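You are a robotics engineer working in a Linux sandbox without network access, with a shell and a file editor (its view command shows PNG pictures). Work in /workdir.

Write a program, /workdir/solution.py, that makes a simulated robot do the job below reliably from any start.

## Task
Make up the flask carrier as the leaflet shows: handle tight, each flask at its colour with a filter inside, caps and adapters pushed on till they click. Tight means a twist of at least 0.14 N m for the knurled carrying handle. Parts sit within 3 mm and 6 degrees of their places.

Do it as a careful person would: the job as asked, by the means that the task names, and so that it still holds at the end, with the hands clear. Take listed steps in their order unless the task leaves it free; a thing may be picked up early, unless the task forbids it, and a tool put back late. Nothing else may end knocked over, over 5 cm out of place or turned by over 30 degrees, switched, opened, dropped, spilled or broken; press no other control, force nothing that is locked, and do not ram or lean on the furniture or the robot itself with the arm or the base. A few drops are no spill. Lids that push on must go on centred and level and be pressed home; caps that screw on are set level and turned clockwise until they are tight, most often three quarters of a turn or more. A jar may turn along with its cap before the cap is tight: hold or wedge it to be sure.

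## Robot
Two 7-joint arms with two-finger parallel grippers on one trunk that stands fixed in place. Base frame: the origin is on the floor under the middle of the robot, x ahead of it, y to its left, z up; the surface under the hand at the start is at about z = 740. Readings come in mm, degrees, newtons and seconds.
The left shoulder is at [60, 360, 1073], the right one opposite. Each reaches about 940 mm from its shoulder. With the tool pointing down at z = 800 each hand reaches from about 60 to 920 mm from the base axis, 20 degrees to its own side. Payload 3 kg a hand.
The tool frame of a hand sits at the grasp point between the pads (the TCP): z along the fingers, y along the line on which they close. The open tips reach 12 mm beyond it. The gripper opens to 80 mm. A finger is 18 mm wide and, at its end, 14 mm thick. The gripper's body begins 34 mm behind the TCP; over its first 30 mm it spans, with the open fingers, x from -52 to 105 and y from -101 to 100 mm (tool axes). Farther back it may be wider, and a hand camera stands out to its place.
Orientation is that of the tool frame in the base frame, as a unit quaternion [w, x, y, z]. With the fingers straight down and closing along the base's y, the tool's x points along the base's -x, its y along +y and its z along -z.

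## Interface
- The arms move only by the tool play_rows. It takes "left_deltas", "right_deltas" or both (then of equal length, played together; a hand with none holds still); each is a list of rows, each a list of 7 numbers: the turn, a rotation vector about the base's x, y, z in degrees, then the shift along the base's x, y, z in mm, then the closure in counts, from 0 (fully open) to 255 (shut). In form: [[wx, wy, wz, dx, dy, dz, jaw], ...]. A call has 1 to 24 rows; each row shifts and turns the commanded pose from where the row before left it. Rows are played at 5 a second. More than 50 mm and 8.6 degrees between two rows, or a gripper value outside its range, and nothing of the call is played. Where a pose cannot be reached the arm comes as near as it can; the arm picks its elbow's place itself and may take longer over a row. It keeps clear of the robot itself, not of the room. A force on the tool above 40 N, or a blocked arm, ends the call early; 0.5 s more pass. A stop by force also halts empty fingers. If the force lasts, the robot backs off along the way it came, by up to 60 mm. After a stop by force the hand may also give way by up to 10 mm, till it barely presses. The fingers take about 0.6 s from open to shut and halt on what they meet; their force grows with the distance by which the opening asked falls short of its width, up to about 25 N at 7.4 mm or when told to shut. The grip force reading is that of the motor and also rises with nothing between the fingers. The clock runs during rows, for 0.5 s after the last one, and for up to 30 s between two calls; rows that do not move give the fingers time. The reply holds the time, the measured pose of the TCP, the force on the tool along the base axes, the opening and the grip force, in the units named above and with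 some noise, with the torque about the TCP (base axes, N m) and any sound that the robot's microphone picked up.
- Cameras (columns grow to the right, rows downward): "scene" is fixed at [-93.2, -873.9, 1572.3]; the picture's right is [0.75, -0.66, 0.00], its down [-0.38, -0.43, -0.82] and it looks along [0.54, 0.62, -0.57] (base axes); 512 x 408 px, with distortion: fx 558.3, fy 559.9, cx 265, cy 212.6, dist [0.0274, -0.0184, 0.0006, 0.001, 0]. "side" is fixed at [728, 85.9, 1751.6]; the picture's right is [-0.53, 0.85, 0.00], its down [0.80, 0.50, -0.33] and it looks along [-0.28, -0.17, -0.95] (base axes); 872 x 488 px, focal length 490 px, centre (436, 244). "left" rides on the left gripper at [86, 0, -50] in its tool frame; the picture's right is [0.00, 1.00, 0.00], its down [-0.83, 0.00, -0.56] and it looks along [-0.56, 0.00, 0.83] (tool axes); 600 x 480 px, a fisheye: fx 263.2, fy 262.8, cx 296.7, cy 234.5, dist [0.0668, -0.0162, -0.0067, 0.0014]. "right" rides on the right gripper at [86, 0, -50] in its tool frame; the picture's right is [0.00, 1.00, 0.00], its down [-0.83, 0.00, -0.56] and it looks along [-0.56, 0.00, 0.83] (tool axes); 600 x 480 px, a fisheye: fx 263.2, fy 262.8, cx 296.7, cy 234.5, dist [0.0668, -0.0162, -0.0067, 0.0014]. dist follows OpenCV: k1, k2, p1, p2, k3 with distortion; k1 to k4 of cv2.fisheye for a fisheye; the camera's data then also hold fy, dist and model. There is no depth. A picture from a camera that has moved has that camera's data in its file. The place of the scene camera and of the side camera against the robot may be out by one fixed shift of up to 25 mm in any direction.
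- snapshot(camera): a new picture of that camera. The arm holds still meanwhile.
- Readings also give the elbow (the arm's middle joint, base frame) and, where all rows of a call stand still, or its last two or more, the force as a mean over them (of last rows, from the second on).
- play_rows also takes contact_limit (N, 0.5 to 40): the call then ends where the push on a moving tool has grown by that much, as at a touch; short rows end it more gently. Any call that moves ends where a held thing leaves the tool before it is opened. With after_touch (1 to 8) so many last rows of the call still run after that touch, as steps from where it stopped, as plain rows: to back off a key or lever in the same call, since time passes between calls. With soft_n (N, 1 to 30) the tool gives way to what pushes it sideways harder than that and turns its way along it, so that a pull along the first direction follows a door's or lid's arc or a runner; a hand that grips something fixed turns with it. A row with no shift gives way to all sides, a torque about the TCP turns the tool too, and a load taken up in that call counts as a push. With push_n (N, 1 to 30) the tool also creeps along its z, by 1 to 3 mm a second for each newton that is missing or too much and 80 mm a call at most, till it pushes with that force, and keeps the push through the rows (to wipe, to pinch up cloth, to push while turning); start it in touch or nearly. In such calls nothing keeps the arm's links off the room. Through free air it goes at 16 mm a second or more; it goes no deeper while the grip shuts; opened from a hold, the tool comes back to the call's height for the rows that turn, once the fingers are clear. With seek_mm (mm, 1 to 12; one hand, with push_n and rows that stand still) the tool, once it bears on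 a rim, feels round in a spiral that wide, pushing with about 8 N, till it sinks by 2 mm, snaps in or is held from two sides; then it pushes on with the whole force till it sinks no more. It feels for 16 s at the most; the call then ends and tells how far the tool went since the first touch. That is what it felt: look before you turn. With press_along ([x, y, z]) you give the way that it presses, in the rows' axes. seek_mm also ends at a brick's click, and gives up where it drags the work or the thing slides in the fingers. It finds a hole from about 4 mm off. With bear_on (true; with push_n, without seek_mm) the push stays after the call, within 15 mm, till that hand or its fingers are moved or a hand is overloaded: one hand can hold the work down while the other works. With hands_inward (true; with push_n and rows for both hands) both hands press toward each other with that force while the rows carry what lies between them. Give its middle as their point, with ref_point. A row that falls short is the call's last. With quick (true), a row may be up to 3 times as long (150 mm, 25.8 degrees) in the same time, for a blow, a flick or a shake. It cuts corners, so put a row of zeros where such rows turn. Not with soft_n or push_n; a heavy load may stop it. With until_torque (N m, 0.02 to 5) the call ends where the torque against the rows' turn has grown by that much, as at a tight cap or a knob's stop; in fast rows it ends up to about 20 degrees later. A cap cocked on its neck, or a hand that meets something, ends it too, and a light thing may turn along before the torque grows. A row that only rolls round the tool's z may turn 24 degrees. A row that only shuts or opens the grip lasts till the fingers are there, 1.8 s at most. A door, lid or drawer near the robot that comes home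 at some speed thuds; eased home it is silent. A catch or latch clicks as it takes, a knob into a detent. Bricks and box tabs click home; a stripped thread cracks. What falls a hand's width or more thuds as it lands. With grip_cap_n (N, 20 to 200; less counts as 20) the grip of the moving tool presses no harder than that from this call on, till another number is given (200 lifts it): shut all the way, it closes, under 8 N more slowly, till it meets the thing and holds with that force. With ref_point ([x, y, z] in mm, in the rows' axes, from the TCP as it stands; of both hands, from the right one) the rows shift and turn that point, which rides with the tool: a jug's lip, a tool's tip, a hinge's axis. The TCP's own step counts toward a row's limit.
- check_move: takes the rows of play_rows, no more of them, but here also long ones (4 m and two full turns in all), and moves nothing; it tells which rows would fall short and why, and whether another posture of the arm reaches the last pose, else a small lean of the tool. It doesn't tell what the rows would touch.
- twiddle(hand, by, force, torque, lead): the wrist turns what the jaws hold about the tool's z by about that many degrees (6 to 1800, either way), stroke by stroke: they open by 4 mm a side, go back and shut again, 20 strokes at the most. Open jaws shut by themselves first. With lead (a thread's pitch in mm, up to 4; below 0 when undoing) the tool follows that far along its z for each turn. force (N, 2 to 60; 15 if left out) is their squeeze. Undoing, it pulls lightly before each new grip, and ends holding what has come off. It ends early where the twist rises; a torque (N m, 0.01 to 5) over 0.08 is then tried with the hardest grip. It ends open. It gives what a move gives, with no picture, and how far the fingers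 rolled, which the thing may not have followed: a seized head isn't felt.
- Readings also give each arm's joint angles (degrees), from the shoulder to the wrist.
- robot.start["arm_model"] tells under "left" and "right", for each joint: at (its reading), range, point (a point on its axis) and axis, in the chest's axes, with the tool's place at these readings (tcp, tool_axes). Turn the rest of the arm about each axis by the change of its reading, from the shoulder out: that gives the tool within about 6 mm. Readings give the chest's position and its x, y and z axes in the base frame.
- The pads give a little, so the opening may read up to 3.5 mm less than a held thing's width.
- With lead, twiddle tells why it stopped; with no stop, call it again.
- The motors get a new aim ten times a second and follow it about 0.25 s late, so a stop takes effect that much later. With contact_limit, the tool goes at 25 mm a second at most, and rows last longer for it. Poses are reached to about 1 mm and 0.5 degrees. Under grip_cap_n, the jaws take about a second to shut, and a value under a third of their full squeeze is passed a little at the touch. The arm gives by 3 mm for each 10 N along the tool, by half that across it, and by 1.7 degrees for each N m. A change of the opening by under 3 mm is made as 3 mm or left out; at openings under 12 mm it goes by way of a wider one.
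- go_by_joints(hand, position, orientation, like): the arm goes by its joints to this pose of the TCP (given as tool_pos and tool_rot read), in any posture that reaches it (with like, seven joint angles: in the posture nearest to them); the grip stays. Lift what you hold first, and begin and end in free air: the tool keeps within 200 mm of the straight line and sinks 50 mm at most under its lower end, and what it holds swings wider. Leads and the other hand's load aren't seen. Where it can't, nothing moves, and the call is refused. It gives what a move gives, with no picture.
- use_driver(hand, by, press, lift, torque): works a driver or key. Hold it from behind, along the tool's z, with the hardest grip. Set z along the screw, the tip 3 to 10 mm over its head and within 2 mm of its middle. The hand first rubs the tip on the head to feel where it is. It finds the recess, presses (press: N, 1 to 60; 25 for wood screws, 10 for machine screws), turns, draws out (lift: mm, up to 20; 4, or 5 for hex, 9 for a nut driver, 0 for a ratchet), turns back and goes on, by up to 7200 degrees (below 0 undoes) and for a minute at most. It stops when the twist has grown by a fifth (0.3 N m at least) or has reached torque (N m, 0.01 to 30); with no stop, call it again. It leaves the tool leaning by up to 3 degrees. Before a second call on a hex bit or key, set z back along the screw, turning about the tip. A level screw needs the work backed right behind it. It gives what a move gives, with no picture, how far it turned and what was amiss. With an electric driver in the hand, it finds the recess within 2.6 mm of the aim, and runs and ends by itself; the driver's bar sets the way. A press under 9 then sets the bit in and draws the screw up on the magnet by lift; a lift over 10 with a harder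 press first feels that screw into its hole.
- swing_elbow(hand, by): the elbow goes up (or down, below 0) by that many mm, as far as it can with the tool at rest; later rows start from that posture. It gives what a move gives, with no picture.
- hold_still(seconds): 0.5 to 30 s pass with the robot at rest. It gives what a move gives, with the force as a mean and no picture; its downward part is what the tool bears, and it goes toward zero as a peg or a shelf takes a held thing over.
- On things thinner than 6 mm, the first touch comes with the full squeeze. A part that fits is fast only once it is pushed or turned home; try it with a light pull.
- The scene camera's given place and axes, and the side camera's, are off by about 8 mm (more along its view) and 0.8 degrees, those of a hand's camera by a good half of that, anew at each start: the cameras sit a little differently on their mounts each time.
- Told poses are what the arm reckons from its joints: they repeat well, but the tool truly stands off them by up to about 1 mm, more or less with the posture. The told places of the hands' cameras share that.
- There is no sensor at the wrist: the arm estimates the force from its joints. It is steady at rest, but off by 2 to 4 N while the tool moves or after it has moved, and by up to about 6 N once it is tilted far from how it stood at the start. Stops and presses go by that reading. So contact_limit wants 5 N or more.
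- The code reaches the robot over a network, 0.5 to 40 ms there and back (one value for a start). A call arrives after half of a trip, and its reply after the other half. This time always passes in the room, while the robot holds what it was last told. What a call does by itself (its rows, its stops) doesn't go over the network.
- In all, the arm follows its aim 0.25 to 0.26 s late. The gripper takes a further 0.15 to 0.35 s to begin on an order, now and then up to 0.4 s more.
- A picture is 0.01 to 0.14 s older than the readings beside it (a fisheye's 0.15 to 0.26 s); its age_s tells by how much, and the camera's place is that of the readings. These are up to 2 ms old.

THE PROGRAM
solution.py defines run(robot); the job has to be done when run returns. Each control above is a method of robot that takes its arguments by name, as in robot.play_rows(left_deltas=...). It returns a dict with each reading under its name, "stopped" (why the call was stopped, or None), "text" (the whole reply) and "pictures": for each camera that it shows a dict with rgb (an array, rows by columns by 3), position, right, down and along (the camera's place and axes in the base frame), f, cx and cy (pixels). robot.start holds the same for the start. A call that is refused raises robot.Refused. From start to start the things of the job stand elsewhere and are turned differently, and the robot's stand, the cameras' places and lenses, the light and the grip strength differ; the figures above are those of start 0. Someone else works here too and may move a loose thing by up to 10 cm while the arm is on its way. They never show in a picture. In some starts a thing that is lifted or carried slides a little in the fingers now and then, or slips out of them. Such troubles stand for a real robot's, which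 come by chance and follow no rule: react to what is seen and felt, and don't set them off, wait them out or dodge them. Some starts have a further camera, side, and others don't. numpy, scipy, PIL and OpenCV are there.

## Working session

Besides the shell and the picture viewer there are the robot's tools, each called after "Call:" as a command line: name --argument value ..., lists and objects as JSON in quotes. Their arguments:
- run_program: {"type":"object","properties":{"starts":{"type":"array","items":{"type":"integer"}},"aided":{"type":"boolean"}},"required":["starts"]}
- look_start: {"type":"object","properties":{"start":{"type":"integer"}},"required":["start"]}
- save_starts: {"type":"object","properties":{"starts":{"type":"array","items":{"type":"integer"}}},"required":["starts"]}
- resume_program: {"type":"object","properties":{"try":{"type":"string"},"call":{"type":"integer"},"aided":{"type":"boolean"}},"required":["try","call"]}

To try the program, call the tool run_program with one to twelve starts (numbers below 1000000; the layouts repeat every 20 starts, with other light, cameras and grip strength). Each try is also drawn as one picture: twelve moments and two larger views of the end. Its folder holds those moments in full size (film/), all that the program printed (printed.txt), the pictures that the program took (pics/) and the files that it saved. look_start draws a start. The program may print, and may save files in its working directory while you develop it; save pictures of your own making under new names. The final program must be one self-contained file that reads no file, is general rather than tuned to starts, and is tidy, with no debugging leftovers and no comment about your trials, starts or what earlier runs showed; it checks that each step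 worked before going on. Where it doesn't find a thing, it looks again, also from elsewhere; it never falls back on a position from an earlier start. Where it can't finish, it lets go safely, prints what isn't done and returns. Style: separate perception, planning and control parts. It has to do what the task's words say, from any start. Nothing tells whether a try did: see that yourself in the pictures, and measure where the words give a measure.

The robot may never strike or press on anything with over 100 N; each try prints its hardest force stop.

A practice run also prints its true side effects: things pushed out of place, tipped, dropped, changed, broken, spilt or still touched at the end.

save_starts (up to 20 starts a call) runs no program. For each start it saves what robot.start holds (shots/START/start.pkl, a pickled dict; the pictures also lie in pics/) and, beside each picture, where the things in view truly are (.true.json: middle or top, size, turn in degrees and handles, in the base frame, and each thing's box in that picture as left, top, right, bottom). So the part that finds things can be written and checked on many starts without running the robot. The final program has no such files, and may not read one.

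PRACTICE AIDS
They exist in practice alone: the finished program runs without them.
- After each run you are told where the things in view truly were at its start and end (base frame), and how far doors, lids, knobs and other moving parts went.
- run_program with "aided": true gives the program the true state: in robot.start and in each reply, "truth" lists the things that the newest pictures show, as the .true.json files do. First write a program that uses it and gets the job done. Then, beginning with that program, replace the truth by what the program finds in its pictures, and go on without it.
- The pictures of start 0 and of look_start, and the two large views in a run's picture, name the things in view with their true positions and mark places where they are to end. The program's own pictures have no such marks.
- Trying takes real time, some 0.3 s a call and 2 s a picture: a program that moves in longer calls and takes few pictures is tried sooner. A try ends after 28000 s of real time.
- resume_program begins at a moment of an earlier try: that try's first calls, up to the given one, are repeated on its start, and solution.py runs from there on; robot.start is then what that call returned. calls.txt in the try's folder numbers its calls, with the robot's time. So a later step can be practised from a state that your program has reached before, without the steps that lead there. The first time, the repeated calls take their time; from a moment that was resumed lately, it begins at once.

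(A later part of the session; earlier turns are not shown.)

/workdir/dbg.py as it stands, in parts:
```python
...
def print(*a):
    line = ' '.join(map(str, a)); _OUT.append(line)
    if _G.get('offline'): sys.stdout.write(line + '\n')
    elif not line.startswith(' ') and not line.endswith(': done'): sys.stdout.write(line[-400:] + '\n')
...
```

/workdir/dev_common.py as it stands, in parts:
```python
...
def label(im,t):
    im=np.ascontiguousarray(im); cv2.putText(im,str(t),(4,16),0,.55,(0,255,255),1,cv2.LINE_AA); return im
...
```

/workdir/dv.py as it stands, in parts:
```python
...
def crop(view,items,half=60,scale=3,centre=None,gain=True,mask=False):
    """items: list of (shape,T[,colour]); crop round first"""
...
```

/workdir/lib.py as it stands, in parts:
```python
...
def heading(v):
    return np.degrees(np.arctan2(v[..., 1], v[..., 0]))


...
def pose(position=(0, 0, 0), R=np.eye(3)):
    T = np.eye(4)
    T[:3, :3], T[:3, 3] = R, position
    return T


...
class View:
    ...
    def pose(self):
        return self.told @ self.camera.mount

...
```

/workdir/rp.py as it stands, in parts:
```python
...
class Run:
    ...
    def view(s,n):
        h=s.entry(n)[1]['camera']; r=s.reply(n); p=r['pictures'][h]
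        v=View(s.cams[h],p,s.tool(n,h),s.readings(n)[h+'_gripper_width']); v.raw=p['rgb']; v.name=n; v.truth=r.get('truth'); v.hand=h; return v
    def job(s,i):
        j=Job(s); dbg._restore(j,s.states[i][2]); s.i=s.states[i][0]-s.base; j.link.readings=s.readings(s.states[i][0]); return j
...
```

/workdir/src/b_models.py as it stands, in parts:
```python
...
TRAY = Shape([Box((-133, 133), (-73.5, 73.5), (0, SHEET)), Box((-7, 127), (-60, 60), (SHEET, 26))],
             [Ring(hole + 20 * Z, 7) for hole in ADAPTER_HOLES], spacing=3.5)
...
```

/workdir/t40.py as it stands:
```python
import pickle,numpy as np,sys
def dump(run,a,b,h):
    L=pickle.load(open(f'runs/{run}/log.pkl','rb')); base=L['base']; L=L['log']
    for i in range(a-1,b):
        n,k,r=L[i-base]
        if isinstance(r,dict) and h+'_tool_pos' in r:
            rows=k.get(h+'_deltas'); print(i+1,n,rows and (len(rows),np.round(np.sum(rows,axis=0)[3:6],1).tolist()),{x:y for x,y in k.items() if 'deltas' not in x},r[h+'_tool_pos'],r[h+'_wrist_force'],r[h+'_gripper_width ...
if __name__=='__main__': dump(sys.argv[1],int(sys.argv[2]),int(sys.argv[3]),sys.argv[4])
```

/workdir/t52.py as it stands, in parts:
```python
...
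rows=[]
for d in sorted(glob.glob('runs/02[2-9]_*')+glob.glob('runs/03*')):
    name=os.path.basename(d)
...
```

```bash
cd /workdir && python3 t40.py 027_start102 626 680 right | cut -c1-230 | grep -v snapshot | head -60; python3 t40.py 027_start100 843 848 right | cut -c1-230
```

```text
627 play_rows (9, [8.7, -58.8, -1.2]) {} [808.5, -276.2, 812.7] [0.1, 1.4, 0.2] 19.1  
629 play_rows (2, [-1.2, 0.3, 1.1]) {} [807.5, -275.7, 814.0] [0.1, 0.6, 0.9] 19.1  
630 play_rows (4, [-0.2, -0.2, -32.2]) {} [807.0, -275.8, 781.7] [-0.3, -0.1, 1.2] 19.1  
631 play_rows (6, [0.4, -0.2, -27.9]) {'contact_limit': 8.0} [807.7, -276.3, 758.0] [-1.9, 0.4, 7.9] 19.6  
632 play_rows (3, [0.0, 0.0, 0.0]) {} [807.7, -276.3, 758.0] [-1.8, 0.4, 8.0] 19.6  
633 play_rows (5, [-0.4, 0.4, 55.8]) {} [807.1, -275.6, 809.8] [-0.2, 0.0, 0.1] 19.1  
634 play_rows (3, [0.2, -0.3, 4.0]) {} [807.3, -275.3, 813.2] [-0.1, 0.8, -0.1] 19.1  
636 play_rows (9, [-21.2, -22.0, 132.3]) {} [785.8, -297.2, 946.5] [-0.7, -0.3, 0.5] 79.9  
639 play_rows (17, [-25.7, 97.2, -1.0]) {} [760.7, -199.5, 945.1] [0.0, 0.0, 0.8] 79.9  
642 play_rows (15, [45.9, -38.9, -101.0]) {} [806.9, -238.2, 843.8] [0.2, 0.9, 0.9] 79.9  
645 play_rows (12, [1.7, -39.5, -30.1]) {} [808.8, -277.5, 813.4] [0.1, 0.7, 0.5] 18.9  
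647 play_rows (3, [-0.9, 2.1, 0.2]) {} [808.1, -275.1, 814.2] [-0.5, 0.9, 1.0] 18.9  
648 play_rows (4, [-0.2, -0.3, -32.6]) {} [807.6, -276.0, 781.2] [-0.7, 0.9, 1.3] 18.9  
649 play_rows (2, [0.3, 0.6, 0.4]) {} [808.7, -275.1, 782.2] [-1.0, 1.0, 1.0] 18.9  
650 play_rows (2, [-0.8, -0.3, -0.6]) {} [807.2, -276.2, 781.1] [0.5, -0.2, 1.8] 18.9  
651 play_rows (2, [0.7, 0.8, 0.5]) {} [808.3, -274.9, 781.8] [-0.3, 1.3, 0.5] 18.9  
652 play_rows (6, [-0.4, -0.5, -28.2]) {'contact_limit': 8.0} [808.4, -274.7, 758.3] [-0.1, 0.2, 0.3] 18.9  stopped in row 6 (right hand): the force on the tool changed
653 play_rows (3, [0.0, 0.0, 0.0]) {} [808.5, -274.9, 758.3] [-0.2, 0.2, 0.4] 18.9  
654 play_rows (5, [-0.6, -0.5, 55.3]) {} [807.9, -275.6, 813.4] [0.5, 0.7, 0.3] 18.9  
656 play_rows (9, [-21.9, -21.1, 132.1]) {} [785.7, -296.6, 945.5] [1.4, 0.7, 0.3] 79.9  
659 play_rows (17, [-25.8, 97.2, -0.0]) {} [761.0, -199.1, 945.6] [0.4, 0.4, 1.4] 79.9  
662 play_rows (5, [51.4, -46.4, -99.7]) {} [812.3, -245.8, 845.7] [-0.9, 0.3, -0.3] 79.9  
665 play_rows (12, [-12.0, 29.0, -32.5]) {} [800.7, -215.7, 813.2] [0.5, -0.5, 1.0] 29.5  
668 play_rows (5, [-9.1, -26.9, -3.1]) {} [791.3, -242.7, 810.4] [1.6, 0.0, 1.2] 24.7  
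670 play_rows (2, [-0.1, 1.7, 1.1]) {} [790.6, -241.2, 811.8] [0.3, 0.8, 1.4] 24.7  
671 play_rows (4, [3.7, 12.8, -29.6]) {} [794.9, -228.1, 781.6] [0.5, -0.6, 1.3] 24.7  
672 play_rows (2, [-0.6, -0.3, 0.6]) {} [794.9, -229.5, 782.9] [-0.6, -0.4, 1.8] 24.7  
673 play_rows (2, [-0.6, 1.1, -0.7]) {} [793.9, -228.0, 781.9] [0.2, 0.1, 0.4] 24.7  
674 play_rows (2, [0.4, -0.4, 0.3]) {} [793.8, -228.3, 782.3] [0.5, 1.1, 0.7] 24.7  
675 play_rows (6, [3.3, 10.9, -25.7]) {'contact_limit': 8.0} [797.4, -217.3, 755.9] [0.7, -0.4, 1.6] 24.7  
676 play_rows (2, [-0.3, -0.1, 0.7]) {} [797.4, -217.1, 757.5] [1.4, 0.2, 1.0] 24.7  
677 play_rows (3, [0.0, 0.0, 0.0]) {} [797.4, -217.1, 757.4] [1.5, 0.1, 1.0] 11.3  
678 play_rows (7, [0.0, 0.0, 54.0]) {} [797.1, -217.1, 811.1] [-0.7, 0.8, 1.0] 11.3  
844 play_rows (2, [1.4, 0.7, 0.8]) {} [711.4, -313.7, 814.2] [1.2, 0.2, 0.3] 30.4  
845 play_rows (4, [0.1, 0.1, -32.4]) {} [711.4, -313.6, 782.0] [1.2, -0.4, -1.3] 30.4  
846 play_rows (6, [0.2, 0.1, -28.2]) {'contact_limit': 8.0} [711.8, -312.9, 758.3] [0.2, -0.8, -1.1] 30.4  stopped in row 5 (right hand): the force on the tool changed
847 play_rows (3, [0.0, 0.0, 0.0]) {} [711.8, -312.9, 758.3] [-0.2, -0.8, -1.1] 30.4  
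848 play_rows (5, [-0.3, -0.7, 55.5]) {} [711.6, -314.6, 813.3] [1.3, 0.1, -1.7] 30.4  
```

```bash
cd /workdir && python3 - <<'E'
from rp import *
R=Run('027_start102'); j=R.job(14); sc=j.scene
th=min(sc.loose,key=lambda t:np.linalg.norm(t.middle-(807,-239,748)))
ims=[]
for n in [n for n in R.snaps if 622<n<670]:
    v=R.view(n); ims.append(label(crop(v,[(th.shape,th.pose),(sc.tray.shape,sc.tray.pose)],90,2.2,th.middle),str(n)))
cv2.imwrite('o.png',mosaic(ims,4)[:,:,::-1]); print(len(ims), sc.tray.pose[:3,3], heading(sc.tray.pose[:3,0]), [ (b.low,b.high) for b in TRAY.solids])
E
```

```text
11 [ 648.4 -304.7  740. ] -0.1417057984838971 [(array([-133. ,  -73.5,    0. ]), array([133. ,  73.5,   6. ])), (array([ -7., -60.,   6.]), array([127.,  60.,  26.]))]
```

View /workdir/o.png

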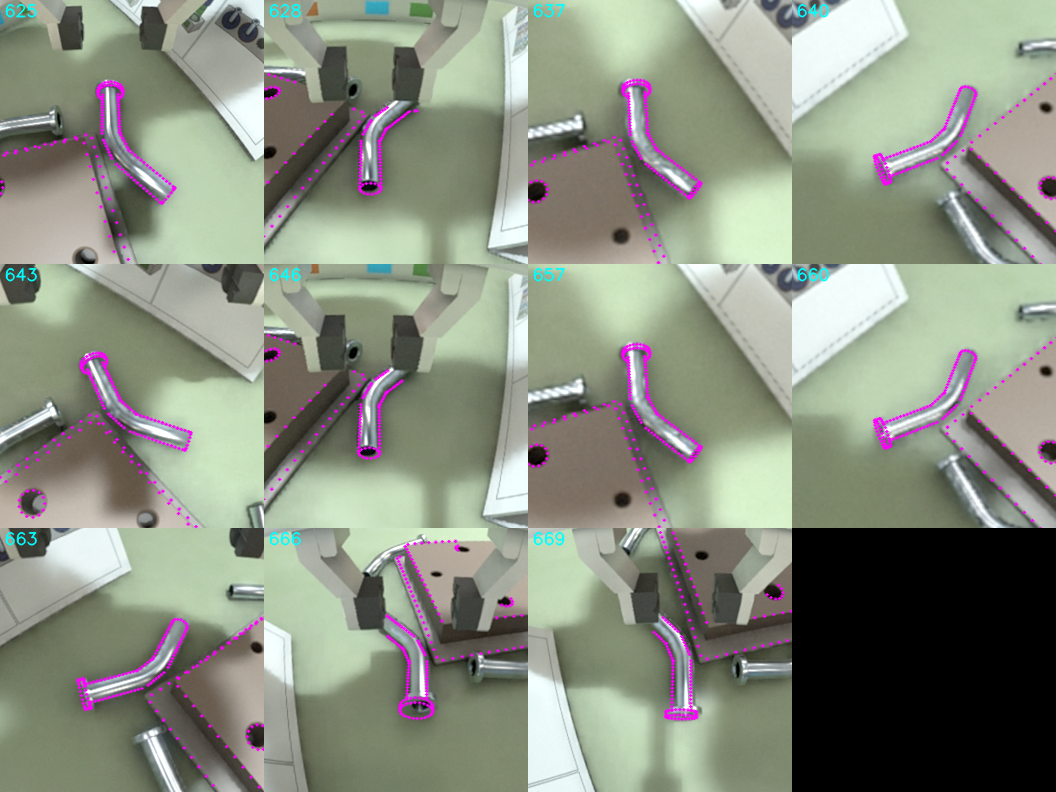

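Call:
run_program --starts '[101,104,106,107,110,112]' --aided false

```text
start 101: the program ran to its end; ended at 1457 s after 952 calls; force stops 0; side effects: none; picture: runs/028_start101/film.png
truly, at the start (base frame, mm): flask carrier middle [542.0, -44.0, 758.0], turned 0.0 degrees; red-taped flask middle [662.0, 168.0, 799.0], turned -93.0 degrees; white filter insert middle [445.0, -319.0, 753.0], turned -90.0 degrees; blue-taped flask middle [596.0, 172.0, 799.0], turned -93.0 degrees; white filter insert middle [445.0, -391.0, 753.0], turned -90.0 degrees; yellow-taped flask middle [657.0, 84.0, 799.0], turned -93.0 degrees; white filter insert middle [681.0, -268.0, 750.0], turned -111.0 degrees; green-taped flask middle [591.0, 88.0, 799.0], turned -93.0 degrees; white filter insert middle [514.0, -326.0, 753.0], turned -173.0 degrees; knurled carrying handle middle [662.0, -355.0, 824.0], turned -90.0 degrees; brown rubber cap middle [458.0, 180.0, 769.0], turned -93.0 degrees; angled steel adapter middle [604.0, -264.0, 751.0], turned 88.0 degrees; brown rubber cap middle [451.0, 113.0, 769.0], turned 77.0 degrees; angled steel adapter middle [529.0, -401.0, 755.0], turned -134.0 degrees; brown rubber cap middle [524.0, 192.0, 769.0], turned 80.0 degrees; angled steel adapter middle [642.0, -313.0, 790.0], turned -90.0 degrees
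truly, at the end (base frame, mm): flask carrier middle [542.0, -44.0, 758.0], turned 0.0 degrees; red-taped flask middle [434.0, -42.0, 801.0], turned -126.0 degrees; white filter insert middle [434.0, -42.0, 854.0], turned -82.0 degrees; blue-taped flask middle [494.0, -43.0, 801.0], turned -94.0 degrees; white filter insert middle [494.0, -43.0, 854.0], turned -103.0 degrees; yellow-taped flask middle [590.0, -45.0, 801.0], turned 151.0 degrees; white filter insert middle [651.0, -45.0, 854.0], turned -157.0 degrees; green-taped flask middle [651.0, -45.0, 801.0], turned -105.0 degrees; white filter insert middle [591.0, -45.0, 854.0], turned -19.0 degrees; knurled carrying handle middle [542.0, -44.0, 834.0], turned -61.0 degrees; brown rubber cap middle [494.0, -43.0, 863.0], turned -124.0 degrees; angled steel adapter middle [651.0, -27.0, 910.0], turned -2.0 degrees; brown rubber cap middle [590.0, -45.0, 863.0], turned -59.0 degrees; angled steel adapter middle [495.0, -25.0, 911.0], turned -3.0 degrees; brown rubber cap middle [434.0, -42.0, 863.0], turned 51.0 degrees; angled steel adapter middle [434.0, -24.0, 911.0], turned 1.0 degrees
filter at blue: the fingers shut to 0 mm
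filter at yellow: it has shifted in the hand
adapter at green: the part slipped out of the hand
The carrier is made up.

start 104: the program ran to its end; ended at 1222 s after 824 calls; force stops 0; side effects: none; picture: runs/028_start104/film.png
truly, at the start (base frame, mm): flask carrier middle [546.0, 7.0, 758.0], turned 7.0 degrees; red-taped flask middle [664.0, 328.0, 799.0], turned -91.0 degrees; white filter insert middle [440.0, -165.0, 753.0], turned -93.0 degrees; blue-taped flask middle [598.0, 329.0, 799.0], turned -91.0 degrees; white filter insert middle [436.0, -237.0, 753.0], turned -93.0 degrees; yellow-taped flask middle [662.0, 244.0, 799.0], turned -91.0 degrees; white filter insert middle [493.0, -124.0, 752.0], turned 31.0 degrees; green-taped flask middle [596.0, 245.0, 799.0], turned -91.0 degrees; white filter insert middle [491.0, -288.0, 751.0], turned 26.0 degrees; knurled carrying handle middle [655.0, -213.0, 824.0], turned -93.0 degrees; brown rubber cap middle [460.0, 331.0, 769.0], turned -91.0 degrees; angled steel adapter middle [576.0, -167.0, 790.0], turned -93.0 degrees; brown rubber cap middle [458.0, 247.0, 769.0], turned -91.0 degrees; angled steel adapter middle [571.0, -251.0, 790.0], turned -93.0 degrees; brown rubber cap middle [528.0, 330.0, 769.0], turned -91.0 degrees; angled steel adapter middle [638.0, -170.0, 790.0], turned -93.0 degrees
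truly, at the end (base frame, mm): flask carrier middle [546.0, 7.0, 758.0], turned 7.0 degrees; red-taped flask middle [438.0, -7.0, 801.0], turned -136.0 degrees; white filter insert middle [653.0, 20.0, 854.0], turned -126.0 degrees; blue-taped flask middle [499.0, 0.0, 801.0], turned -129.0 degrees; white filter insert middle [438.0, -7.0, 854.0], turned -77.0 degrees; yellow-taped flask middle [594.0, 12.0, 801.0], turned 127.0 degrees; white filter insert middle [499.0, 1.0, 854.0], turned -20.0 degrees; green-taped flask middle [653.0, 20.0, 801.0], turned 141.0 degrees; white filter insert middle [594.0, 12.0, 854.0], turned 95.0 degrees; knurled carrying handle middle [546.0, 7.0, 834.0], turned -68.0 degrees; brown rubber cap middle [653.0, 20.0, 863.0], turned -114.0 degrees; angled steel adapter middle [496.0, 18.0, 911.0], turned 7.0 degrees; brown rubber cap middle [438.0, -7.0, 863.0], turned -120.0 degrees; angled steel adapter middle [438.0, 11.0, 911.0], turned 0.0 degrees; brown rubber cap middle [594.0, 12.0, 863.0], turned 111.0 degrees; angled steel adapter middle [591.0, 30.0, 911.0], turned 8.0 degrees
filter at blue: it is no longer where it was seen
The carrier is made up.

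start 106: the program ran to its end; ended at 1270 s after 856 calls; force stops 0; side effects: none; picture: runs/028_start106/film.png
truly, at the start (base frame, mm): flask carrier middle [545.0, -63.0, 758.0], turned -153.0 degrees; red-taped flask middle [735.0, 202.0, 793.0], turned -160.0 degrees; white filter insert middle [445.0, -319.0, 753.0], turned -90.0 degrees; blue-taped flask middle [585.0, 183.0, 799.0], turned -90.0 degrees; white filter insert middle [445.0, -391.0, 753.0], turned -90.0 degrees; yellow-taped flask middle [651.0, 99.0, 799.0], turned -90.0 degrees; white filter insert middle [590.0, -439.0, 751.0], turned -60.0 degrees; green-taped flask middle [585.0, 99.0, 799.0], turned -90.0 degrees; white filter insert middle [505.0, -391.0, 753.0], turned -90.0 degrees; knurled carrying handle middle [662.0, -355.0, 824.0], turned -90.0 degrees; brown rubber cap middle [447.0, 183.0, 769.0], turned -90.0 degrees; angled steel adapter middle [555.0, -273.0, 752.0], turned 100.0 degrees; brown rubber cap middle [447.0, 99.0, 769.0], turned -90.0 degrees; angled steel adapter middle [580.0, -397.0, 790.0], turned -90.0 degrees; brown rubber cap middle [515.0, 183.0, 769.0], turned -90.0 degrees; angled steel adapter middle [642.0, -313.0, 790.0], turned -90.0 degrees
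truly, at the end (base frame, mm): flask carrier middle [545.0, -63.0, 758.0], turned -153.0 degrees; red-taped flask middle [641.0, -14.0, 801.0], turned -162.0 degrees; white filter insert middle [641.0, -14.0, 854.0], turned -30.0 degrees; blue-taped flask middle [588.0, -41.0, 801.0], turned 177.0 degrees; white filter insert middle [502.0, -85.0, 854.0], turned -48.0 degrees; yellow-taped flask middle [503.0, -85.0, 801.0], turned -94.0 degrees; white filter insert middle [448.0, -113.0, 854.0], turned 41.0 degrees; green-taped flask middle [449.0, -114.0, 801.0], turned -108.0 degrees; white filter insert middle [588.0, -41.0, 854.0], turned 87.0 degrees; knurled carrying handle middle [545.0, -63.0, 834.0], turned -62.0 degrees; brown rubber cap middle [449.0, -114.0, 863.0], turned -123.0 degrees; angled steel adapter middle [510.0, -101.0, 911.0], turned -157.0 degrees; brown rubber cap middle [588.0, -41.0, 863.0], turned -167.0 degrees; angled steel adapter middle [649.0, -30.0, 911.0], turned -154.0 degrees; brown rubber cap middle [503.0, -85.0, 863.0], turned -108.0 degrees; angled steel adapter middle [596.0, -57.0, 911.0], turned -152.0 degrees
The carrier is made up.

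start 107: the program ran to its end; ended at 1233 s after 839 calls; force stops 0; side effects: none; picture: runs/028_start107/film.png
truly, at the start (base frame, mm): flask carrier middle [544.0, 63.0, 758.0], turned -70.0 degrees; red-taped flask middle [652.0, 342.0, 799.0], turned -90.0 degrees; white filter insert middle [441.0, -168.0, 753.0], turned -94.0 degrees; blue-taped flask middle [586.0, 342.0, 799.0], turned -90.0 degrees; white filter insert middle [436.0, -239.0, 753.0], turned -94.0 degrees; yellow-taped flask middle [652.0, 258.0, 799.0], turned -90.0 degrees; white filter insert middle [501.0, -172.0, 753.0], turned -94.0 degrees; green-taped flask middle [586.0, 258.0, 799.0], turned -90.0 degrees; white filter insert middle [498.0, -272.0, 753.0], turned 56.0 degrees; knurled carrying handle middle [655.0, -219.0, 824.0], turned -94.0 degrees; brown rubber cap middle [448.0, 342.0, 769.0], turned -90.0 degrees; angled steel adapter middle [576.0, -171.0, 790.0], turned -94.0 degrees; brown rubber cap middle [399.0, 234.0, 767.0], turned -153.0 degrees; angled steel adapter middle [570.0, -255.0, 790.0], turned -94.0 degrees; brown rubber cap middle [516.0, 342.0, 769.0], turned -90.0 degrees; angled steel adapter middle [681.0, -154.0, 749.0], turned 54.0 degrees
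truly, at the end (base frame, mm): flask carrier middle [544.0, 63.0, 758.0], turned -70.0 degrees; red-taped flask middle [506.0, 165.0, 801.0], turned -115.0 degrees; white filter insert middle [528.0, 108.0, 854.0], turned -74.0 degrees; blue-taped flask middle [528.0, 109.0, 801.0], turned -99.0 degrees; white filter insert middle [506.0, 165.0, 854.0], turned -59.0 degrees; yellow-taped flask middle [560.0, 19.0, 801.0], turned 81.0 degrees; white filter insert middle [581.0, -38.0, 854.0], turned -101.0 degrees; green-taped flask middle [581.0, -38.0, 801.0], turned -100.0 degrees; white filter insert middle [560.0, 19.0, 854.0], turned 121.0 degrees; knurled carrying handle middle [544.0, 63.0, 834.0], turned -70.0 degrees; brown rubber cap middle [506.0, 165.0, 863.0], turned -114.0 degrees; angled steel adapter middle [545.0, 115.0, 911.0], turned -70.0 degrees; brown rubber cap middle [560.0, 19.0, 863.0], turned -162.0 degrees; angled steel adapter middle [523.0, 171.0, 911.0], turned -70.0 degrees; brown rubber cap middle [528.0, 109.0, 863.0], turned -131.0 degrees; angled steel adapter middle [598.0, -32.0, 911.0], turned -72.0 degrees
adapter at blue: it has shifted in the hand
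The carrier is made up.

start 110: the program ran to its end; ended at 1189 s after 796 calls; force stops 0; side effects: none; picture: runs/028_start110/film.png
truly, at the start (base frame, mm): flask carrier middle [463.0, 44.0, 758.0], turned 143.0 degrees; red-taped flask middle [647.0, 343.0, 793.0], turned -67.0 degrees; white filter insert middle [345.0, -169.0, 753.0], turned -90.0 degrees; blue-taped flask middle [486.0, 342.0, 799.0], turned -90.0 degrees; white filter insert middle [345.0, -241.0, 753.0], turned -90.0 degrees; yellow-taped flask middle [552.0, 258.0, 799.0], turned -90.0 degrees; white filter insert middle [336.0, -293.0, 750.0], turned 104.0 degrees; green-taped flask middle [486.0, 258.0, 799.0], turned -90.0 degrees; white filter insert middle [407.0, -190.0, 753.0], turned 1.0 degrees; knurled carrying handle middle [562.0, -205.0, 824.0], turned -90.0 degrees; brown rubber cap middle [348.0, 376.0, 769.0], turned -114.0 degrees; angled steel adapter middle [480.0, -163.0, 790.0], turned -90.0 degrees; brown rubber cap middle [301.0, 214.0, 766.0], turned 139.0 degrees; angled steel adapter middle [480.0, -247.0, 790.0], turned -90.0 degrees; brown rubber cap middle [422.0, 394.0, 767.0], turned 93.0 degrees; angled steel adapter middle [542.0, -163.0, 790.0], turned -90.0 degrees
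truly, at the end (base frame, mm): flask carrier middle [463.0, 44.0, 758.0], turned 143.0 degrees; red-taped flask middle [548.0, -22.0, 801.0], turned -151.0 degrees; white filter insert middle [425.0, 74.0, 854.0], turned -37.0 degrees; blue-taped flask middle [502.0, 14.0, 801.0], turned -127.0 degrees; white filter insert middle [547.0, -22.0, 854.0], turned -104.0 degrees; yellow-taped flask middle [425.0, 73.0, 801.0], turned -143.0 degrees; white filter insert middle [502.0, 15.0, 854.0], turned 6.0 degrees; green-taped flask middle [378.0, 109.0, 801.0], turned -113.0 degrees; white filter insert middle [378.0, 109.0, 854.0], turned -6.0 degrees; knurled carrying handle middle [463.0, 44.0, 834.0], turned -52.0 degrees; brown rubber cap middle [378.0, 109.0, 863.0], turned 162.0 degrees; angled steel adapter middle [537.0, -36.0, 911.0], turned 142.0 degrees; brown rubber cap middle [502.0, 14.0, 863.0], turned 162.0 degrees; angled steel adapter middle [491.0, 0.0, 911.0], turned 144.0 degrees; brown rubber cap middle [425.0, 73.0, 863.0], turned 56.0 degrees; angled steel adapter middle [414.0, 59.0, 911.0], turned 143.0 degrees
The carrier is made up.

start 112: the program ran to its end; ended at 1154 s after 813 calls; force stops 0; side effects: none; picture: runs/028_start112/film.png
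truly, at the start (base frame, mm): flask carrier middle [652.0, 40.0, 758.0], turned -88.0 degrees; red-taped flask middle [752.0, 321.0, 799.0], turned -92.0 degrees; white filter insert middle [545.0, -169.0, 753.0], turned -90.0 degrees; blue-taped flask middle [686.0, 324.0, 799.0], turned -92.0 degrees; white filter insert middle [545.0, -240.0, 753.0], turned -90.0 degrees; yellow-taped flask middle [748.0, 237.0, 799.0], turned -92.0 degrees; white filter insert middle [552.0, -289.0, 751.0], turned -109.0 degrees; green-taped flask middle [682.0, 240.0, 799.0], turned -92.0 degrees; white filter insert middle [609.0, -142.0, 753.0], turned -103.0 degrees; knurled carrying handle middle [762.0, -205.0, 824.0], turned -90.0 degrees; brown rubber cap middle [548.0, 329.0, 769.0], turned -92.0 degrees; angled steel adapter middle [680.0, -163.0, 790.0], turned -90.0 degrees; brown rubber cap middle [499.0, 233.0, 767.0], turned 119.0 degrees; angled steel adapter middle [680.0, -247.0, 790.0], turned -90.0 degrees; brown rubber cap middle [616.0, 327.0, 769.0], turned -92.0 degrees; angled steel adapter middle [742.0, -163.0, 790.0], turned -90.0 degrees
truly, at the end (base frame, mm): flask carrier middle [652.0, 40.0, 758.0], turned -88.0 degrees; red-taped flask middle [648.0, 148.0, 801.0], turned -136.0 degrees; white filter insert middle [648.0, 148.0, 854.0], turned -88.0 degrees; blue-taped flask middle [651.0, 88.0, 801.0], turned -136.0 degrees; white filter insert middle [654.0, -8.0, 854.0], turned -74.0 degrees; yellow-taped flask middle [654.0, -8.0, 801.0], turned -31.0 degrees; white filter insert middle [656.0, -68.0, 854.0], turned -137.0 degrees; green-taped flask middle [656.0, -68.0, 801.0], turned -105.0 degrees; white filter insert middle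 [651.0, 88.0, 854.0], turned -178.0 degrees; knurled carrying handle middle [652.0, 40.0, 834.0], turned -73.0 degrees; brown rubber cap middle [648.0, 148.0, 863.0], turned -121.0 degrees; angled steel adapter middle [674.0, -67.0, 911.0], turned -90.0 degrees; brown rubber cap middle [654.0, -8.0, 863.0], turned 137.0 degrees; angled steel adapter middle [666.0, 149.0, 911.0], turned -88.0 degrees; brown rubber cap middle [651.0, 88.0, 863.0], turned -136.0 degrees; angled steel adapter middle [669.0, 89.0, 911.0], turned -88.0 degrees
The carrier is made up.
```

```bash
cd /workdir && grep -A16 "state .*adapter at red" runs/028_start104/debug.txt | cut -c1-200; grep -A16 "state .*adapter at yellow" runs/028_start106/debug.txt | cut -c1-200; sed -i "s/runs\/02\[2-9\]_\*/runs\/02[8-9]_*/" t52.py; python3 t52.py
```

```text
   #592 t913 == state 14: adapter at red
   #592 t913 choose 1.0s right tilt 25 pt [ 0.  0. 44.] depth 0.0 open 30.0 yaw -2 lean 21 cost 2.8
   #597 t922 confirm True q 0.44 at [ 571.3 -250.6  789. ] tilt 3.8
   #605 t932 took w 12.0 F 26.0 right tilt 25 pt [ 0.  0. 44.] depth 0.0 open 30.0 yaw -3 lean 21 cost 2.6
   #609 t939 held q 0.74 moved [ 0.8 -0.3  1. ] at [436.7  11.  973. ] tilt 1.3
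   #609 t939 carrier True q 0.77 yaw 7.4 at [545.2   8.5 758. ] tilt 0.0
   #609 t939 support cap q 0.40 at [437.8  -5.4 862.6] tilt 0.2
   #611 t942 held q 0.74 moved [-0.   0.1 -0. ] at [435.4  12.5 942.2] tilt 0.4
   #611 t942 carrier True q 0.78 yaw 7.2 at [545.4   7.2 758. ] tilt 0.0
   #611 t942 support cap q 0.46 at [438.   -6.3 862.6] tilt 0.2
   #627 t960 [play_rows] stopped=None heard=snap
   #632 t965 lower -0.3 True 934.7:1 932.9:1 931.1:1 928.8:2 926.9:2 924.6:2 922.6:4 918.5:3 916.3:8 915.2:11 914.8:13 911.8:10* 910.9:9 910.4:10 910.5:13 910.4:17 910.5:5 F [0.4 1.3 4.9]
   #635 t969 seated adapter 2.3 q 0.52 dz 0.2  at [436.5  11.5 910.2] tilt 0.2
   #635 t969 == state 15: adapter at blue
   #635 t969 choose 1.1s right tilt 15 pt [ 0.  0. 43.] depth 0.0 open 30.0 yaw -3 lean 11 cost 4.1
   #639 t976 confirm True q 0.42 at [ 576.5 -166.5  789.1] tilt 3.9
   #647 t986 took w 12.0 F 26.0 right tilt 15 pt [ 0.  0. 43.] depth 0.0 open 30.0 yaw -4 lean 11 cost 3.8
   #661 t971 == state 15: adapter at yellow
   #661 t971 choose 2.9s right tilt 90 pt [0. 0. 6.] depth 7.5 open 30.0 yaw 36 lean 16 cost 22.2
   #668 t982 confirm True q 0.30 at [ 555.9 -273.4  750.9] tilt 99.5
   #676 t993 took w 11.5 F 31.7 right tilt 90 pt [0. 0. 6.] depth 7.5 open 24.0 yaw 36 lean 14 cost 21.8
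   #678 t995 held q 0.29 moved [-3.3 -0.2  1.7] at [ 558.  -272.4  803.3] tilt 101.0
   #685 t1004 held q 0.33 moved [ 3.3 -0.  -3.1] at [ 509.7  -10.4 1008.3] tilt 76.2
   #688 t1006 held q 0.32 moved [ 0.  -0.   0.1] at [ 509.7  -10.3 1008.2] tilt 76.2
   #688 t1006 show left tilt 25 pt [ 0.  0. 44.] depth 0.0 open 26.0 yaw -9 lean 60 cost 2.8
   #696 t1015 took w 11.7 F 32.1 left tilt 25 pt [ 0.  0. 44.] depth 0.0 open 26.0 yaw -9 lean 60 cost 2.8
   #700 t1018 held q 0.34 moved [0.3 0.1 0.1] at [ 509.4  -10.3 1008.2] tilt 76.4
   #701 t1020 hand_over True 1.2s
   #701 t1020 == state 16: adapter at yellow
   #706 t1027 held q 0.44 moved [ 0.  -0.1 -0. ] at [ 510.2 -102.6  975.3] tilt 0.1
   #706 t1027 carrier True q 0.61 yaw -152.5 at [545.2 -64.1 758. ] tilt 0.0
   #706 t1027 support cap q 0.35 at [503.2 -85.9 862.5] tilt 0.2
   #708 t1030 held q 0.47 moved [ 0.   0.1 -0.1] at [ 511.5 -101.   942.2] tilt 0.1
   #708 t1030 carrier True q 0.66 yaw -152.5 at [545.7 -64.4 758. ] tilt 0.0
   #708 t1030 support cap q 0.35 at [503.5 -86.2 862.5] tilt 0.2
   #736 t1069 [play_rows] stopped=None heard=snap
   #739 t1073 lower 1.3 True 934.4:1 931.8:0 931.3:2 931.2:7 931.1:10 P931.4:9 P931.2:8 931.1:10 P930.9:13 P931.2:12 P931.1:12 P931.1:12 P931.1:12 P931.0:12 P924.9:2 923.5:4 919.1:3 917.5:7 916.6:9 91
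   #743 t1077 seated adapter 2.3 q 0.50 dz 0.6  at [ 510.7 -102.6  910.7] tilt 0.2
   #749 t1082 seated adapter 2.0 q 0.44 dz 1.1  at [ 510.3 -101.5  911.3] tilt 0.7
   #749 t1082 == state 17: adapter at green
   #749 t1082 choose 1.9s right tilt 0 pt [ 0.  1. 46.] depth 0.0 open 1.0 yaw -10 lean 0 cost 36.4
   #757 t1095 confirm True q 0.25 at [ 653.8 -458.4  748.2] tilt 90.0
   #761 t1109 [play_rows] stopped=stopped in row 3 (right hand): the force on the tool changed by as much as was asked; the commanded pose now lies on the row's line, as far along as t heard=None
   #766 t1116 slid [  2. -32.  -0.] of [  0. -32.   0.]
   #766 t1116 == state 18: adapter at green
028_start101 red    right tilt   25 pt  44. w 11.8 believed roll  -0.1 measured err  -0.3 true err None => actual roll  -0.4 leanx -180
028_start101 blue   left  tilt  -25 pt  44. w 11.8 believed roll  -0.3 measured err  -1.2 true err None => actual roll  -1.5 leanx 2
028_start101 yellow left  tilt  -15 pt  43. w 11.8 believed roll   0.1 measured err   2.0 true err None => actual roll   2.1 leanx -2
028_start104 red    right tilt   25 pt  44. w 12.0 believed roll  -0.1 measured err   0.2 true err None => actual roll   0.1 leanx 180
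028_start104 blue   right tilt   15 pt  43. w 12.0 believed roll   0.0 measured err   0.2 true err None => actual roll   0.2 leanx 180
028_start104 yellow right tilt   25 pt  44. w 12.0 believed roll   0.1 measured err   0.0 true err None => actual roll   0.1 leanx 180
028_start106 red    right tilt   15 pt  43. w 12.2 believed roll  -0.1 measured err  -0.7 true err None => actual roll  -0.7 leanx -179
028_start106 blue   right tilt   15 pt  43. w 12.0 believed roll   0.2 measured err   0.2 true err None => actual roll   0.3 leanx 180
028_start106 yellow left  tilt   25 pt  44. w 11.7 believed roll  -0.2 measured err  -2.9 true err None => actual roll  -3.1 leanx -177
028_start107 red    right tilt   15 pt  43. w 11.8 believed roll  -0.2 measured err  -0.5 true err None => actual roll  -0.7 leanx -179
028_start107 blue   right tilt   25 pt  44. w 11.8 believed roll  -0.3 measured err  -0.6 true err None => actual roll  -0.8 leanx -179
028_start107 yellow right tilt   25 pt  44. w 11.8 believed roll   0.3 measured err  -0.3 true err None => actual roll  -0.1 leanx -180
028_start110 red    left  tilt   25 pt  44. w 11.8 believed roll  -0.2 measured err   0.7 true err None => actual roll   0.4 leanx 180
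028_start110 blue   left  tilt   25 pt  44. w 12.0 believed roll  -0.1 measured err   1.6 true err None => actual roll   1.5 leanx 178
028_start110 yellow right tilt  -25 pt  44. w 11.8 believed roll  -0.2 measured err   0.7 true err None => actual roll   0.5 leanx -1
028_start112 red    right tilt   25 pt  44. w 12.1 believed roll   0.2 measured err  -0.7 true err None => actual roll  -0.5 leanx -179
028_start112 blue   right tilt    3 pt  50. w 11.7 believed roll  -0.1 measured err  -0.4 true err None => actual roll  -0.5 leanx -179
028_start112 yellow right tilt    3 pt  50. w 11.7 believed roll   0.2 measured err  -0.4 true err None => actual roll  -0.1 leanx -180
```

```bash
cd /workdir && cat src/c_perception.py | sed -n 1,260p
```

```text
# ======================================================================================
# Perception
# ======================================================================================

DIRECTIONS = 8  # edge directions that the coarse search tells apart
BENCH_TINT = np.array([0.905, 1.125, 0.97])  # its red, green and blue under white light
PAINTS = {  # hue, how far it may stray, and the saturation from doubtful to sure
    "red": (2, 12, 0.40, 0.55), "blue": (216, 16, 0.42, 0.56), "yellow": (49, 14, 0.35, 0.55),
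    "green": (138, 25, 0.33, 0.46), "brown": (12, 14, 0.18, 0.32), "mat": (208, 14, 0.12, 0.24),
    "pale red": (3, 18, 0.08, 0.22), "pale blue": (217, 16, 0.08, 0.20), "pale yellow": (51, 16, 0.08, 0.20),
    "pale green": (130, 32, 0.05, 0.15)}


class Camera:
    """A hand's fisheye. Mount is how it truly sits, against the place that the robot tells; gains undo its colour cast."""

    def __init__(self, picture):
        self.focal = np.array([picture["f"], picture["fy"]])
        self.centre = np.array([picture["cx"], picture["cy"]])
        self.distortion = np.array(picture["dist"], float)
        self.size = picture["rgb"].shape[1::-1]
        self.mount, self.gains = np.eye(4), np.ones(3, np.float32)
        width, height = self.size
        pixels = np.stack(np.meshgrid(np.arange(1.5, width, 4), np.arange(1.5, height, 4)), -1)
        flat = cv2.fisheye.undistortPoints(((pixels - self.centre) / self.focal).reshape(-1, 1, 2),
                                           np.eye(3), self.distortion).reshape(-1, 2)
        self.rays = unit(np.column_stack([flat, np.ones(len(flat))]))
        self.in_lens = np.linalg.norm(pixels - self.centre, axis=-1) < 0.485 * width

    def project(self, points):
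        """Pixels of points given in the camera's own frame."""
        off_axis = np.hypot(points[..., 0], points[..., 1]) + 1e-9
        theta = np.minimum(np.arctan2(off_axis, points[..., 2]), 1.4)
        k, square = self.distortion, theta * theta
        scale = theta * (1 + square * (k[0] + square * (k[1] + square * (k[2] + square * k[3])))) / off_axis
        return points[..., :2] * scale[..., None] * self.focal + self.centre


class View:
    """One picture of a hand's camera, with the measures of edge and colour that are drawn from it."""

    def __init__(self, camera, picture, tool, opening):
        self.camera, self.tool, self.opening = camera, tool, opening
        axes = np.column_stack([picture["right"], picture["down"], picture["along"]])
        self.told = pose(picture["position"], Rotation.from_matrix(axes).as_matrix())
        self.rgb = cv2.GaussianBlur(picture["rgb"].astype(np.float32), (0, 0), 0.8)
        self.tensor = self._edge_tensor()
        self.mask_hand()
        self._maps = {}

    def _edge_tensor(self):
        """Per pixel: xx, xy and yy of the colour gradient, and the least square that counts as an edge."""
        light = self.rgb.mean(axis=2, keepdims=True)
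        channels = 2 * self.rgb - light
        gx, gy = (cv2.Scharr(channels, cv2.CV_32F, *order, scale=1 / 32) for order in ((1, 0), (0, 1)))
        floor = (0.5 + 0.016 * cv2.blur(light, (5, 5))) ** 2
        return np.dstack([(gx * gx).mean(axis=2), (gx * gy).mean(axis=2), (gy * gy).mean(axis=2), floor])

    def mask_hand(self):
        """Marks the pixels that show the room rather than the hand itself."""
        in_tool = inverse(self.tool) @ self.pose
        ends = apply(in_tool, 250 * self.camera.rays)
        boxes = HAND_BODY[:2] + fingers(self.opening)
        covered = np.any([box.hides(in_tool[:3, 3], ends, -1.0) for box in boxes], axis=0)
        free = self.camera.in_lens & ~covered.reshape(self.camera.in_lens.shape)
        free[[0, -1]] = free[:, [0, -1]] = False
        self.free = cv2.resize(free.astype(np.uint8), self.camera.size, interpolation=cv2.INTER_NEAREST) > 0

    @property
    def pose(self):
        return self.told @ self.camera.mount

    @property
    def eye(self):
        return self.pose[:3, 3]

    def project(self, points):
        return self.camera.project(apply(inverse(self.pose), points))

    def index(self, pixels):
        """Where pixels lie in a flattened picture; those outside it go to its border."""
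        width, height = self.camera.size
        whole = np.clip(pixels + 0.5, 0, (width - 1, height - 1)).astype(np.int32)
        return whole[..., 1] * width + whole[..., 0]

    def pixels_per_mm(self, points):
        return self.camera.focal[0] / np.linalg.norm(points.mean(axis=0) - self.eye)

    def hidden(self, points, others):
        """Whether points lie behind one of the other things."""
        hidden = np.zeros(len(points), bool)
        if len(points):
            sight, eye = points - self.eye, self.eye
            for other in others:
                toward = other.middle - eye
                nearest = np.clip(sight @ toward / np.sum(sight * sight, axis=1), 0, 1)[:, None] * sight
                if np.linalg.norm(nearest - toward, axis=1).min() < other.shape.reach:
                    back = inverse(other.pose)
                    hidden |= other.shape.hides(apply(back, eye), apply(back, points), 0.5)
        return hidden

    def shows(self, points, others=()):
        """Whether points are in the picture and not behind the hand or one of the other things."""
        return self.free.ravel()[self.index(self.project(points))] & ~self.hidden(points, others)

    def normals(self, points, directions):
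        along = unit(self.project(points + 0.5 * directions) - self.project(points - 0.5 * directions))
        return np.column_stack([-along[:, 1], along[:, 0]])

    def edge_maps(self):
        """For each direction of the normal, how clearly an edge lies at or next to each pixel."""
        if "edges" not in self._maps:
            angles = np.arange(DIRECTIONS) * np.pi / DIRECTIONS
            layers = [edge_strength(self.tensor, np.float32(np.cos(a)), np.float32(np.sin(a)))[1] for a in angles]
            self._maps["edges"] = np.array([cv2.GaussianBlur(layer, (0, 0), 1.0).ravel() for layer in layers], np.float16)
        return self._maps["edges"]

    def paint_map(self, paint):
        """How well (0 to 1) each pixel matches a paint."""
        if paint not in self._maps:
            rgb = self.rgb * self.camera.gains
            hue, saturation, value = cv2.split(cv2.cvtColor(rgb, cv2.COLOR_RGB2HSV))
            if paint == "black":
                match = ramp(value / np.median(value[self.free]), 0.67, 0.45)
            elif paint == "white":
                match = ramp(saturation, 0.28, 0.17)
            elif paint == "warm":  # steel and paper, against the cool colours of the bench and the block
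                match = ramp(3 * rgb[..., 0] / (rgb.sum(axis=2) + 1), 0.93, 0.985)
            else:
                middle, stray, doubtful, sure = PAINTS[paint]
                match = ramp(np.abs(wrap(hue - middle)) / stray, 1.25, 0.75) * ramp(saturation, doubtful, sure)
            self._maps[paint] = match.ravel().astype(np.float16)
        return self._maps[paint]

    def edge_layers(self, points, directions):
        normals = self.normals(points, directions)
        return np.round(heading(normals) * DIRECTIONS / 180).astype(int) % DIRECTIONS

    def edge_peaks(self, pixels, normals, reach):
        """The edges that cross each normal within reach: their offsets in pixels and their strengths."""
        steps = np.arange(-reach - 1, reach + 2)
        spots = (pixels[:, None] + steps[:, None] * normals[:, None]).astype(np.float32)
        tensor = cv2.remap(self.tensor, spots, None, cv2.INTER_LINEAR, borderMode=cv2.BORDER_REPLICATE)
        across, strength = edge_strength(tensor, normals[:, :1], normals[:, 1:])
        size = np.sqrt(across)
        before, here, after = size[:, :-2], size[:, 1:-1], size[:, 2:]
        peak = (here > before) & (here >= after)
        offsets = steps[1:-1] + peak * (after - before) / (2 * np.maximum(2 * here - before - after, 1e-6))
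        return offsets, peak * strength[:, 1:-1] * np.sqrt(here / (size.max(axis=1, keepdims=True) + 1e-6))


def ramp(value, zero, one):
    return np.clip((value - zero) / (one - zero), 0, 1)


def edge_strength(tensor, nx, ny):
    """The squared gradient along a normal, and how clearly (0 to 1) that is an edge of this direction."""
    xx, xy, yy, floor = np.moveaxis(tensor, -1, 0)
    across = np.maximum(xx * nx * nx + 2 * xy * nx * ny + yy * ny * ny, 0)
    return across, across / (across + 4 * (xx + yy - across) + floor)


def edge_equations(view, points, directions, blur):
    """Matches model edges to the picture's edges within about blur pixels.

    Gives a function that tells how far each point crosses its edge for a small shift and turn in a given
    frame, how far it has to go, and the weight of that match.
    """
    pixels, normals = view.project(points), view.normals(points, directions)
    offsets, strengths = view.edge_peaks(pixels, normals, int(np.ceil(2.5 * blur)) + 1)
    votes = strengths ** 2 * np.exp(-0.5 * (offsets / blur) ** 2)
    total = votes.sum(axis=1)
    error = (votes * offsets).sum(axis=1) / (total + 1e-9)
    per_mm = np.sum((view.project(points[:, None] + 0.05 * np.eye(3)) - pixels[:, None]) * normals[:, None], 2) / 0.05

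    def slopes(frame):
        per_degree = np.radians(np.cross(points - frame[:3, 3], per_mm))
        return np.hstack([per_mm @ frame[:3, :3], per_degree @ frame[:3, :3]])

    return slopes, error, total / (total + 0.1) / (1 + blur ** 2)


def visible_contour(view, shape, T, others=()):
    points, directions = shape.contour(apply(inverse(T), view.eye))
    points, directions = apply(T, points), directions @ T[:3, :3].T
    shown = view.shows(points, others)
    return points[shown], directions[shown]


def visible_marks(view, shape, T, others=()):
    """The shape's marks of colour, with only the points that the camera sees."""
    eye = apply(inverse(T), view.eye)
    marks = [(paint, apply(T, points[~shape.hides(eye, points, 0.05)])) for paint, points in shape.marks]
    return [(paint, points[view.shows(points, others)]) for paint, points in marks]


def likeness(edge, colour):
    return edge * (0.25 + 0.75 * colour)


def quality(shape, T, views, others=()):
    """How well (0 to 1) the pictures show the shape at this pose."""
    edges, colours = [np.zeros(0)], []
    for view in views:
        points, directions = visible_contour(view, shape, T, others)
        if len(points) < 8:
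            continue
        within = max(1.2, 0.8 * view.pixels_per_mm(points))
        offsets, strengths = view.edge_peaks(view.project(points), view.normals(points, directions), int(2 * within) + 1)
        edges.append((strengths * np.exp(-0.5 * (offsets / within) ** 2)).max(axis=1))
        for paint, spots in visible_marks(view, shape, T, others):
            colours.extend(view.paint_map(paint)[view.index(view.project(spots))])
    edges = np.concatenate(edges)
    enough = 0.35 * min(len(views), 3) * len(shape.contour(apply(inverse(T), views[0].eye))[0])
    return likeness(edges.sum() / max(len(edges), enough), np.mean(colours, dtype=float) if colours else 1.0)


class Probes:
    """Points on a shape at which the pictures are sampled to rate, roughly but fast, many poses near one pose."""

    def __init__(self, shape, T, views, count, others=()):
        self.sets, self.count, self.painted = [], count, bool(shape.marks)
        for view in views:
            points, directions = shape.contour(apply(inverse(T), view.eye), streaks=True)
            points, directions = apply(T, points), directions @ T[:3, :3].T
            chosen = self._pick(view, points, count, others)
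            self.sets.append((0, view, points[chosen], view.edge_layers(points[chosen], directions[chosen])))
            for paint, spots in shape.marks:
                spots = apply(T, spots[~shape.hides(apply(inverse(T), view.eye), spots, 0.05)])
                self.sets.append((1, view, spots[self._pick(view, spots, count // 3 // len(shape.marks) + 1, others)], paint))

    @staticmethod
    def _pick(view, points, count, others):
        chosen = np.unique(np.linspace(0, len(points) - 1, min(count, len(points))).astype(int))
        return chosen[~view.hidden(points[chosen], others)]

    def rate(self, move):
        """Ratings of a batch of poses; move takes points at the first pose to where they lie at each of them."""
        sums, counts = [0.0, 0.0], [0.3 * self.count, 0.1]
        for row, view, points, what in self.sets:
            index = view.index(view.project(move(points)))
            values = view.paint_map(what)[index] if row else view.edge_maps()[what, index]
            free = view.free.ravel()[index]
            sums[row] += (values * free).sum(axis=1, dtype=np.float32)
            counts[row] += free.sum(axis=1)
        return likeness(sums[0] / counts[0], sums[1] / counts[1] if self.painted else 1.0)


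def explore(shape, guess, views, slack, frame, others):
    """The best-rated step away from a guess, by drawing ever tighter batches of random steps."""
    random = np.random.default_rng(0)
    probes, origin, axes = Probes(shape, guess, views, 90, others), frame[:3, 3], frame[:3, :3]
    middle, scatter = np.zeros(6), np.diag(np.square(slack))
    for _ in range(6):
        steps = random.multivariate_normal(middle, scatter, 250)
        turns = Rotation.from_rotvec(steps[:, 3:] @ axes.T, degrees=True).as_matrix().transpose(0, 2, 1)
        ratings = probes.rate(lambda points: (points - origin) @ turns + (origin + steps[:, :3] @ axes.T)[:, None])
        best = steps[np.argsort(0.002 * np.sum(np.square(steps / slack), axis=1) - ratings)[:15]]
        middle, scatter = best.mean(axis=0), 0.8 * np.cov(best.T) + 0.2 * scatter
    return middle
```

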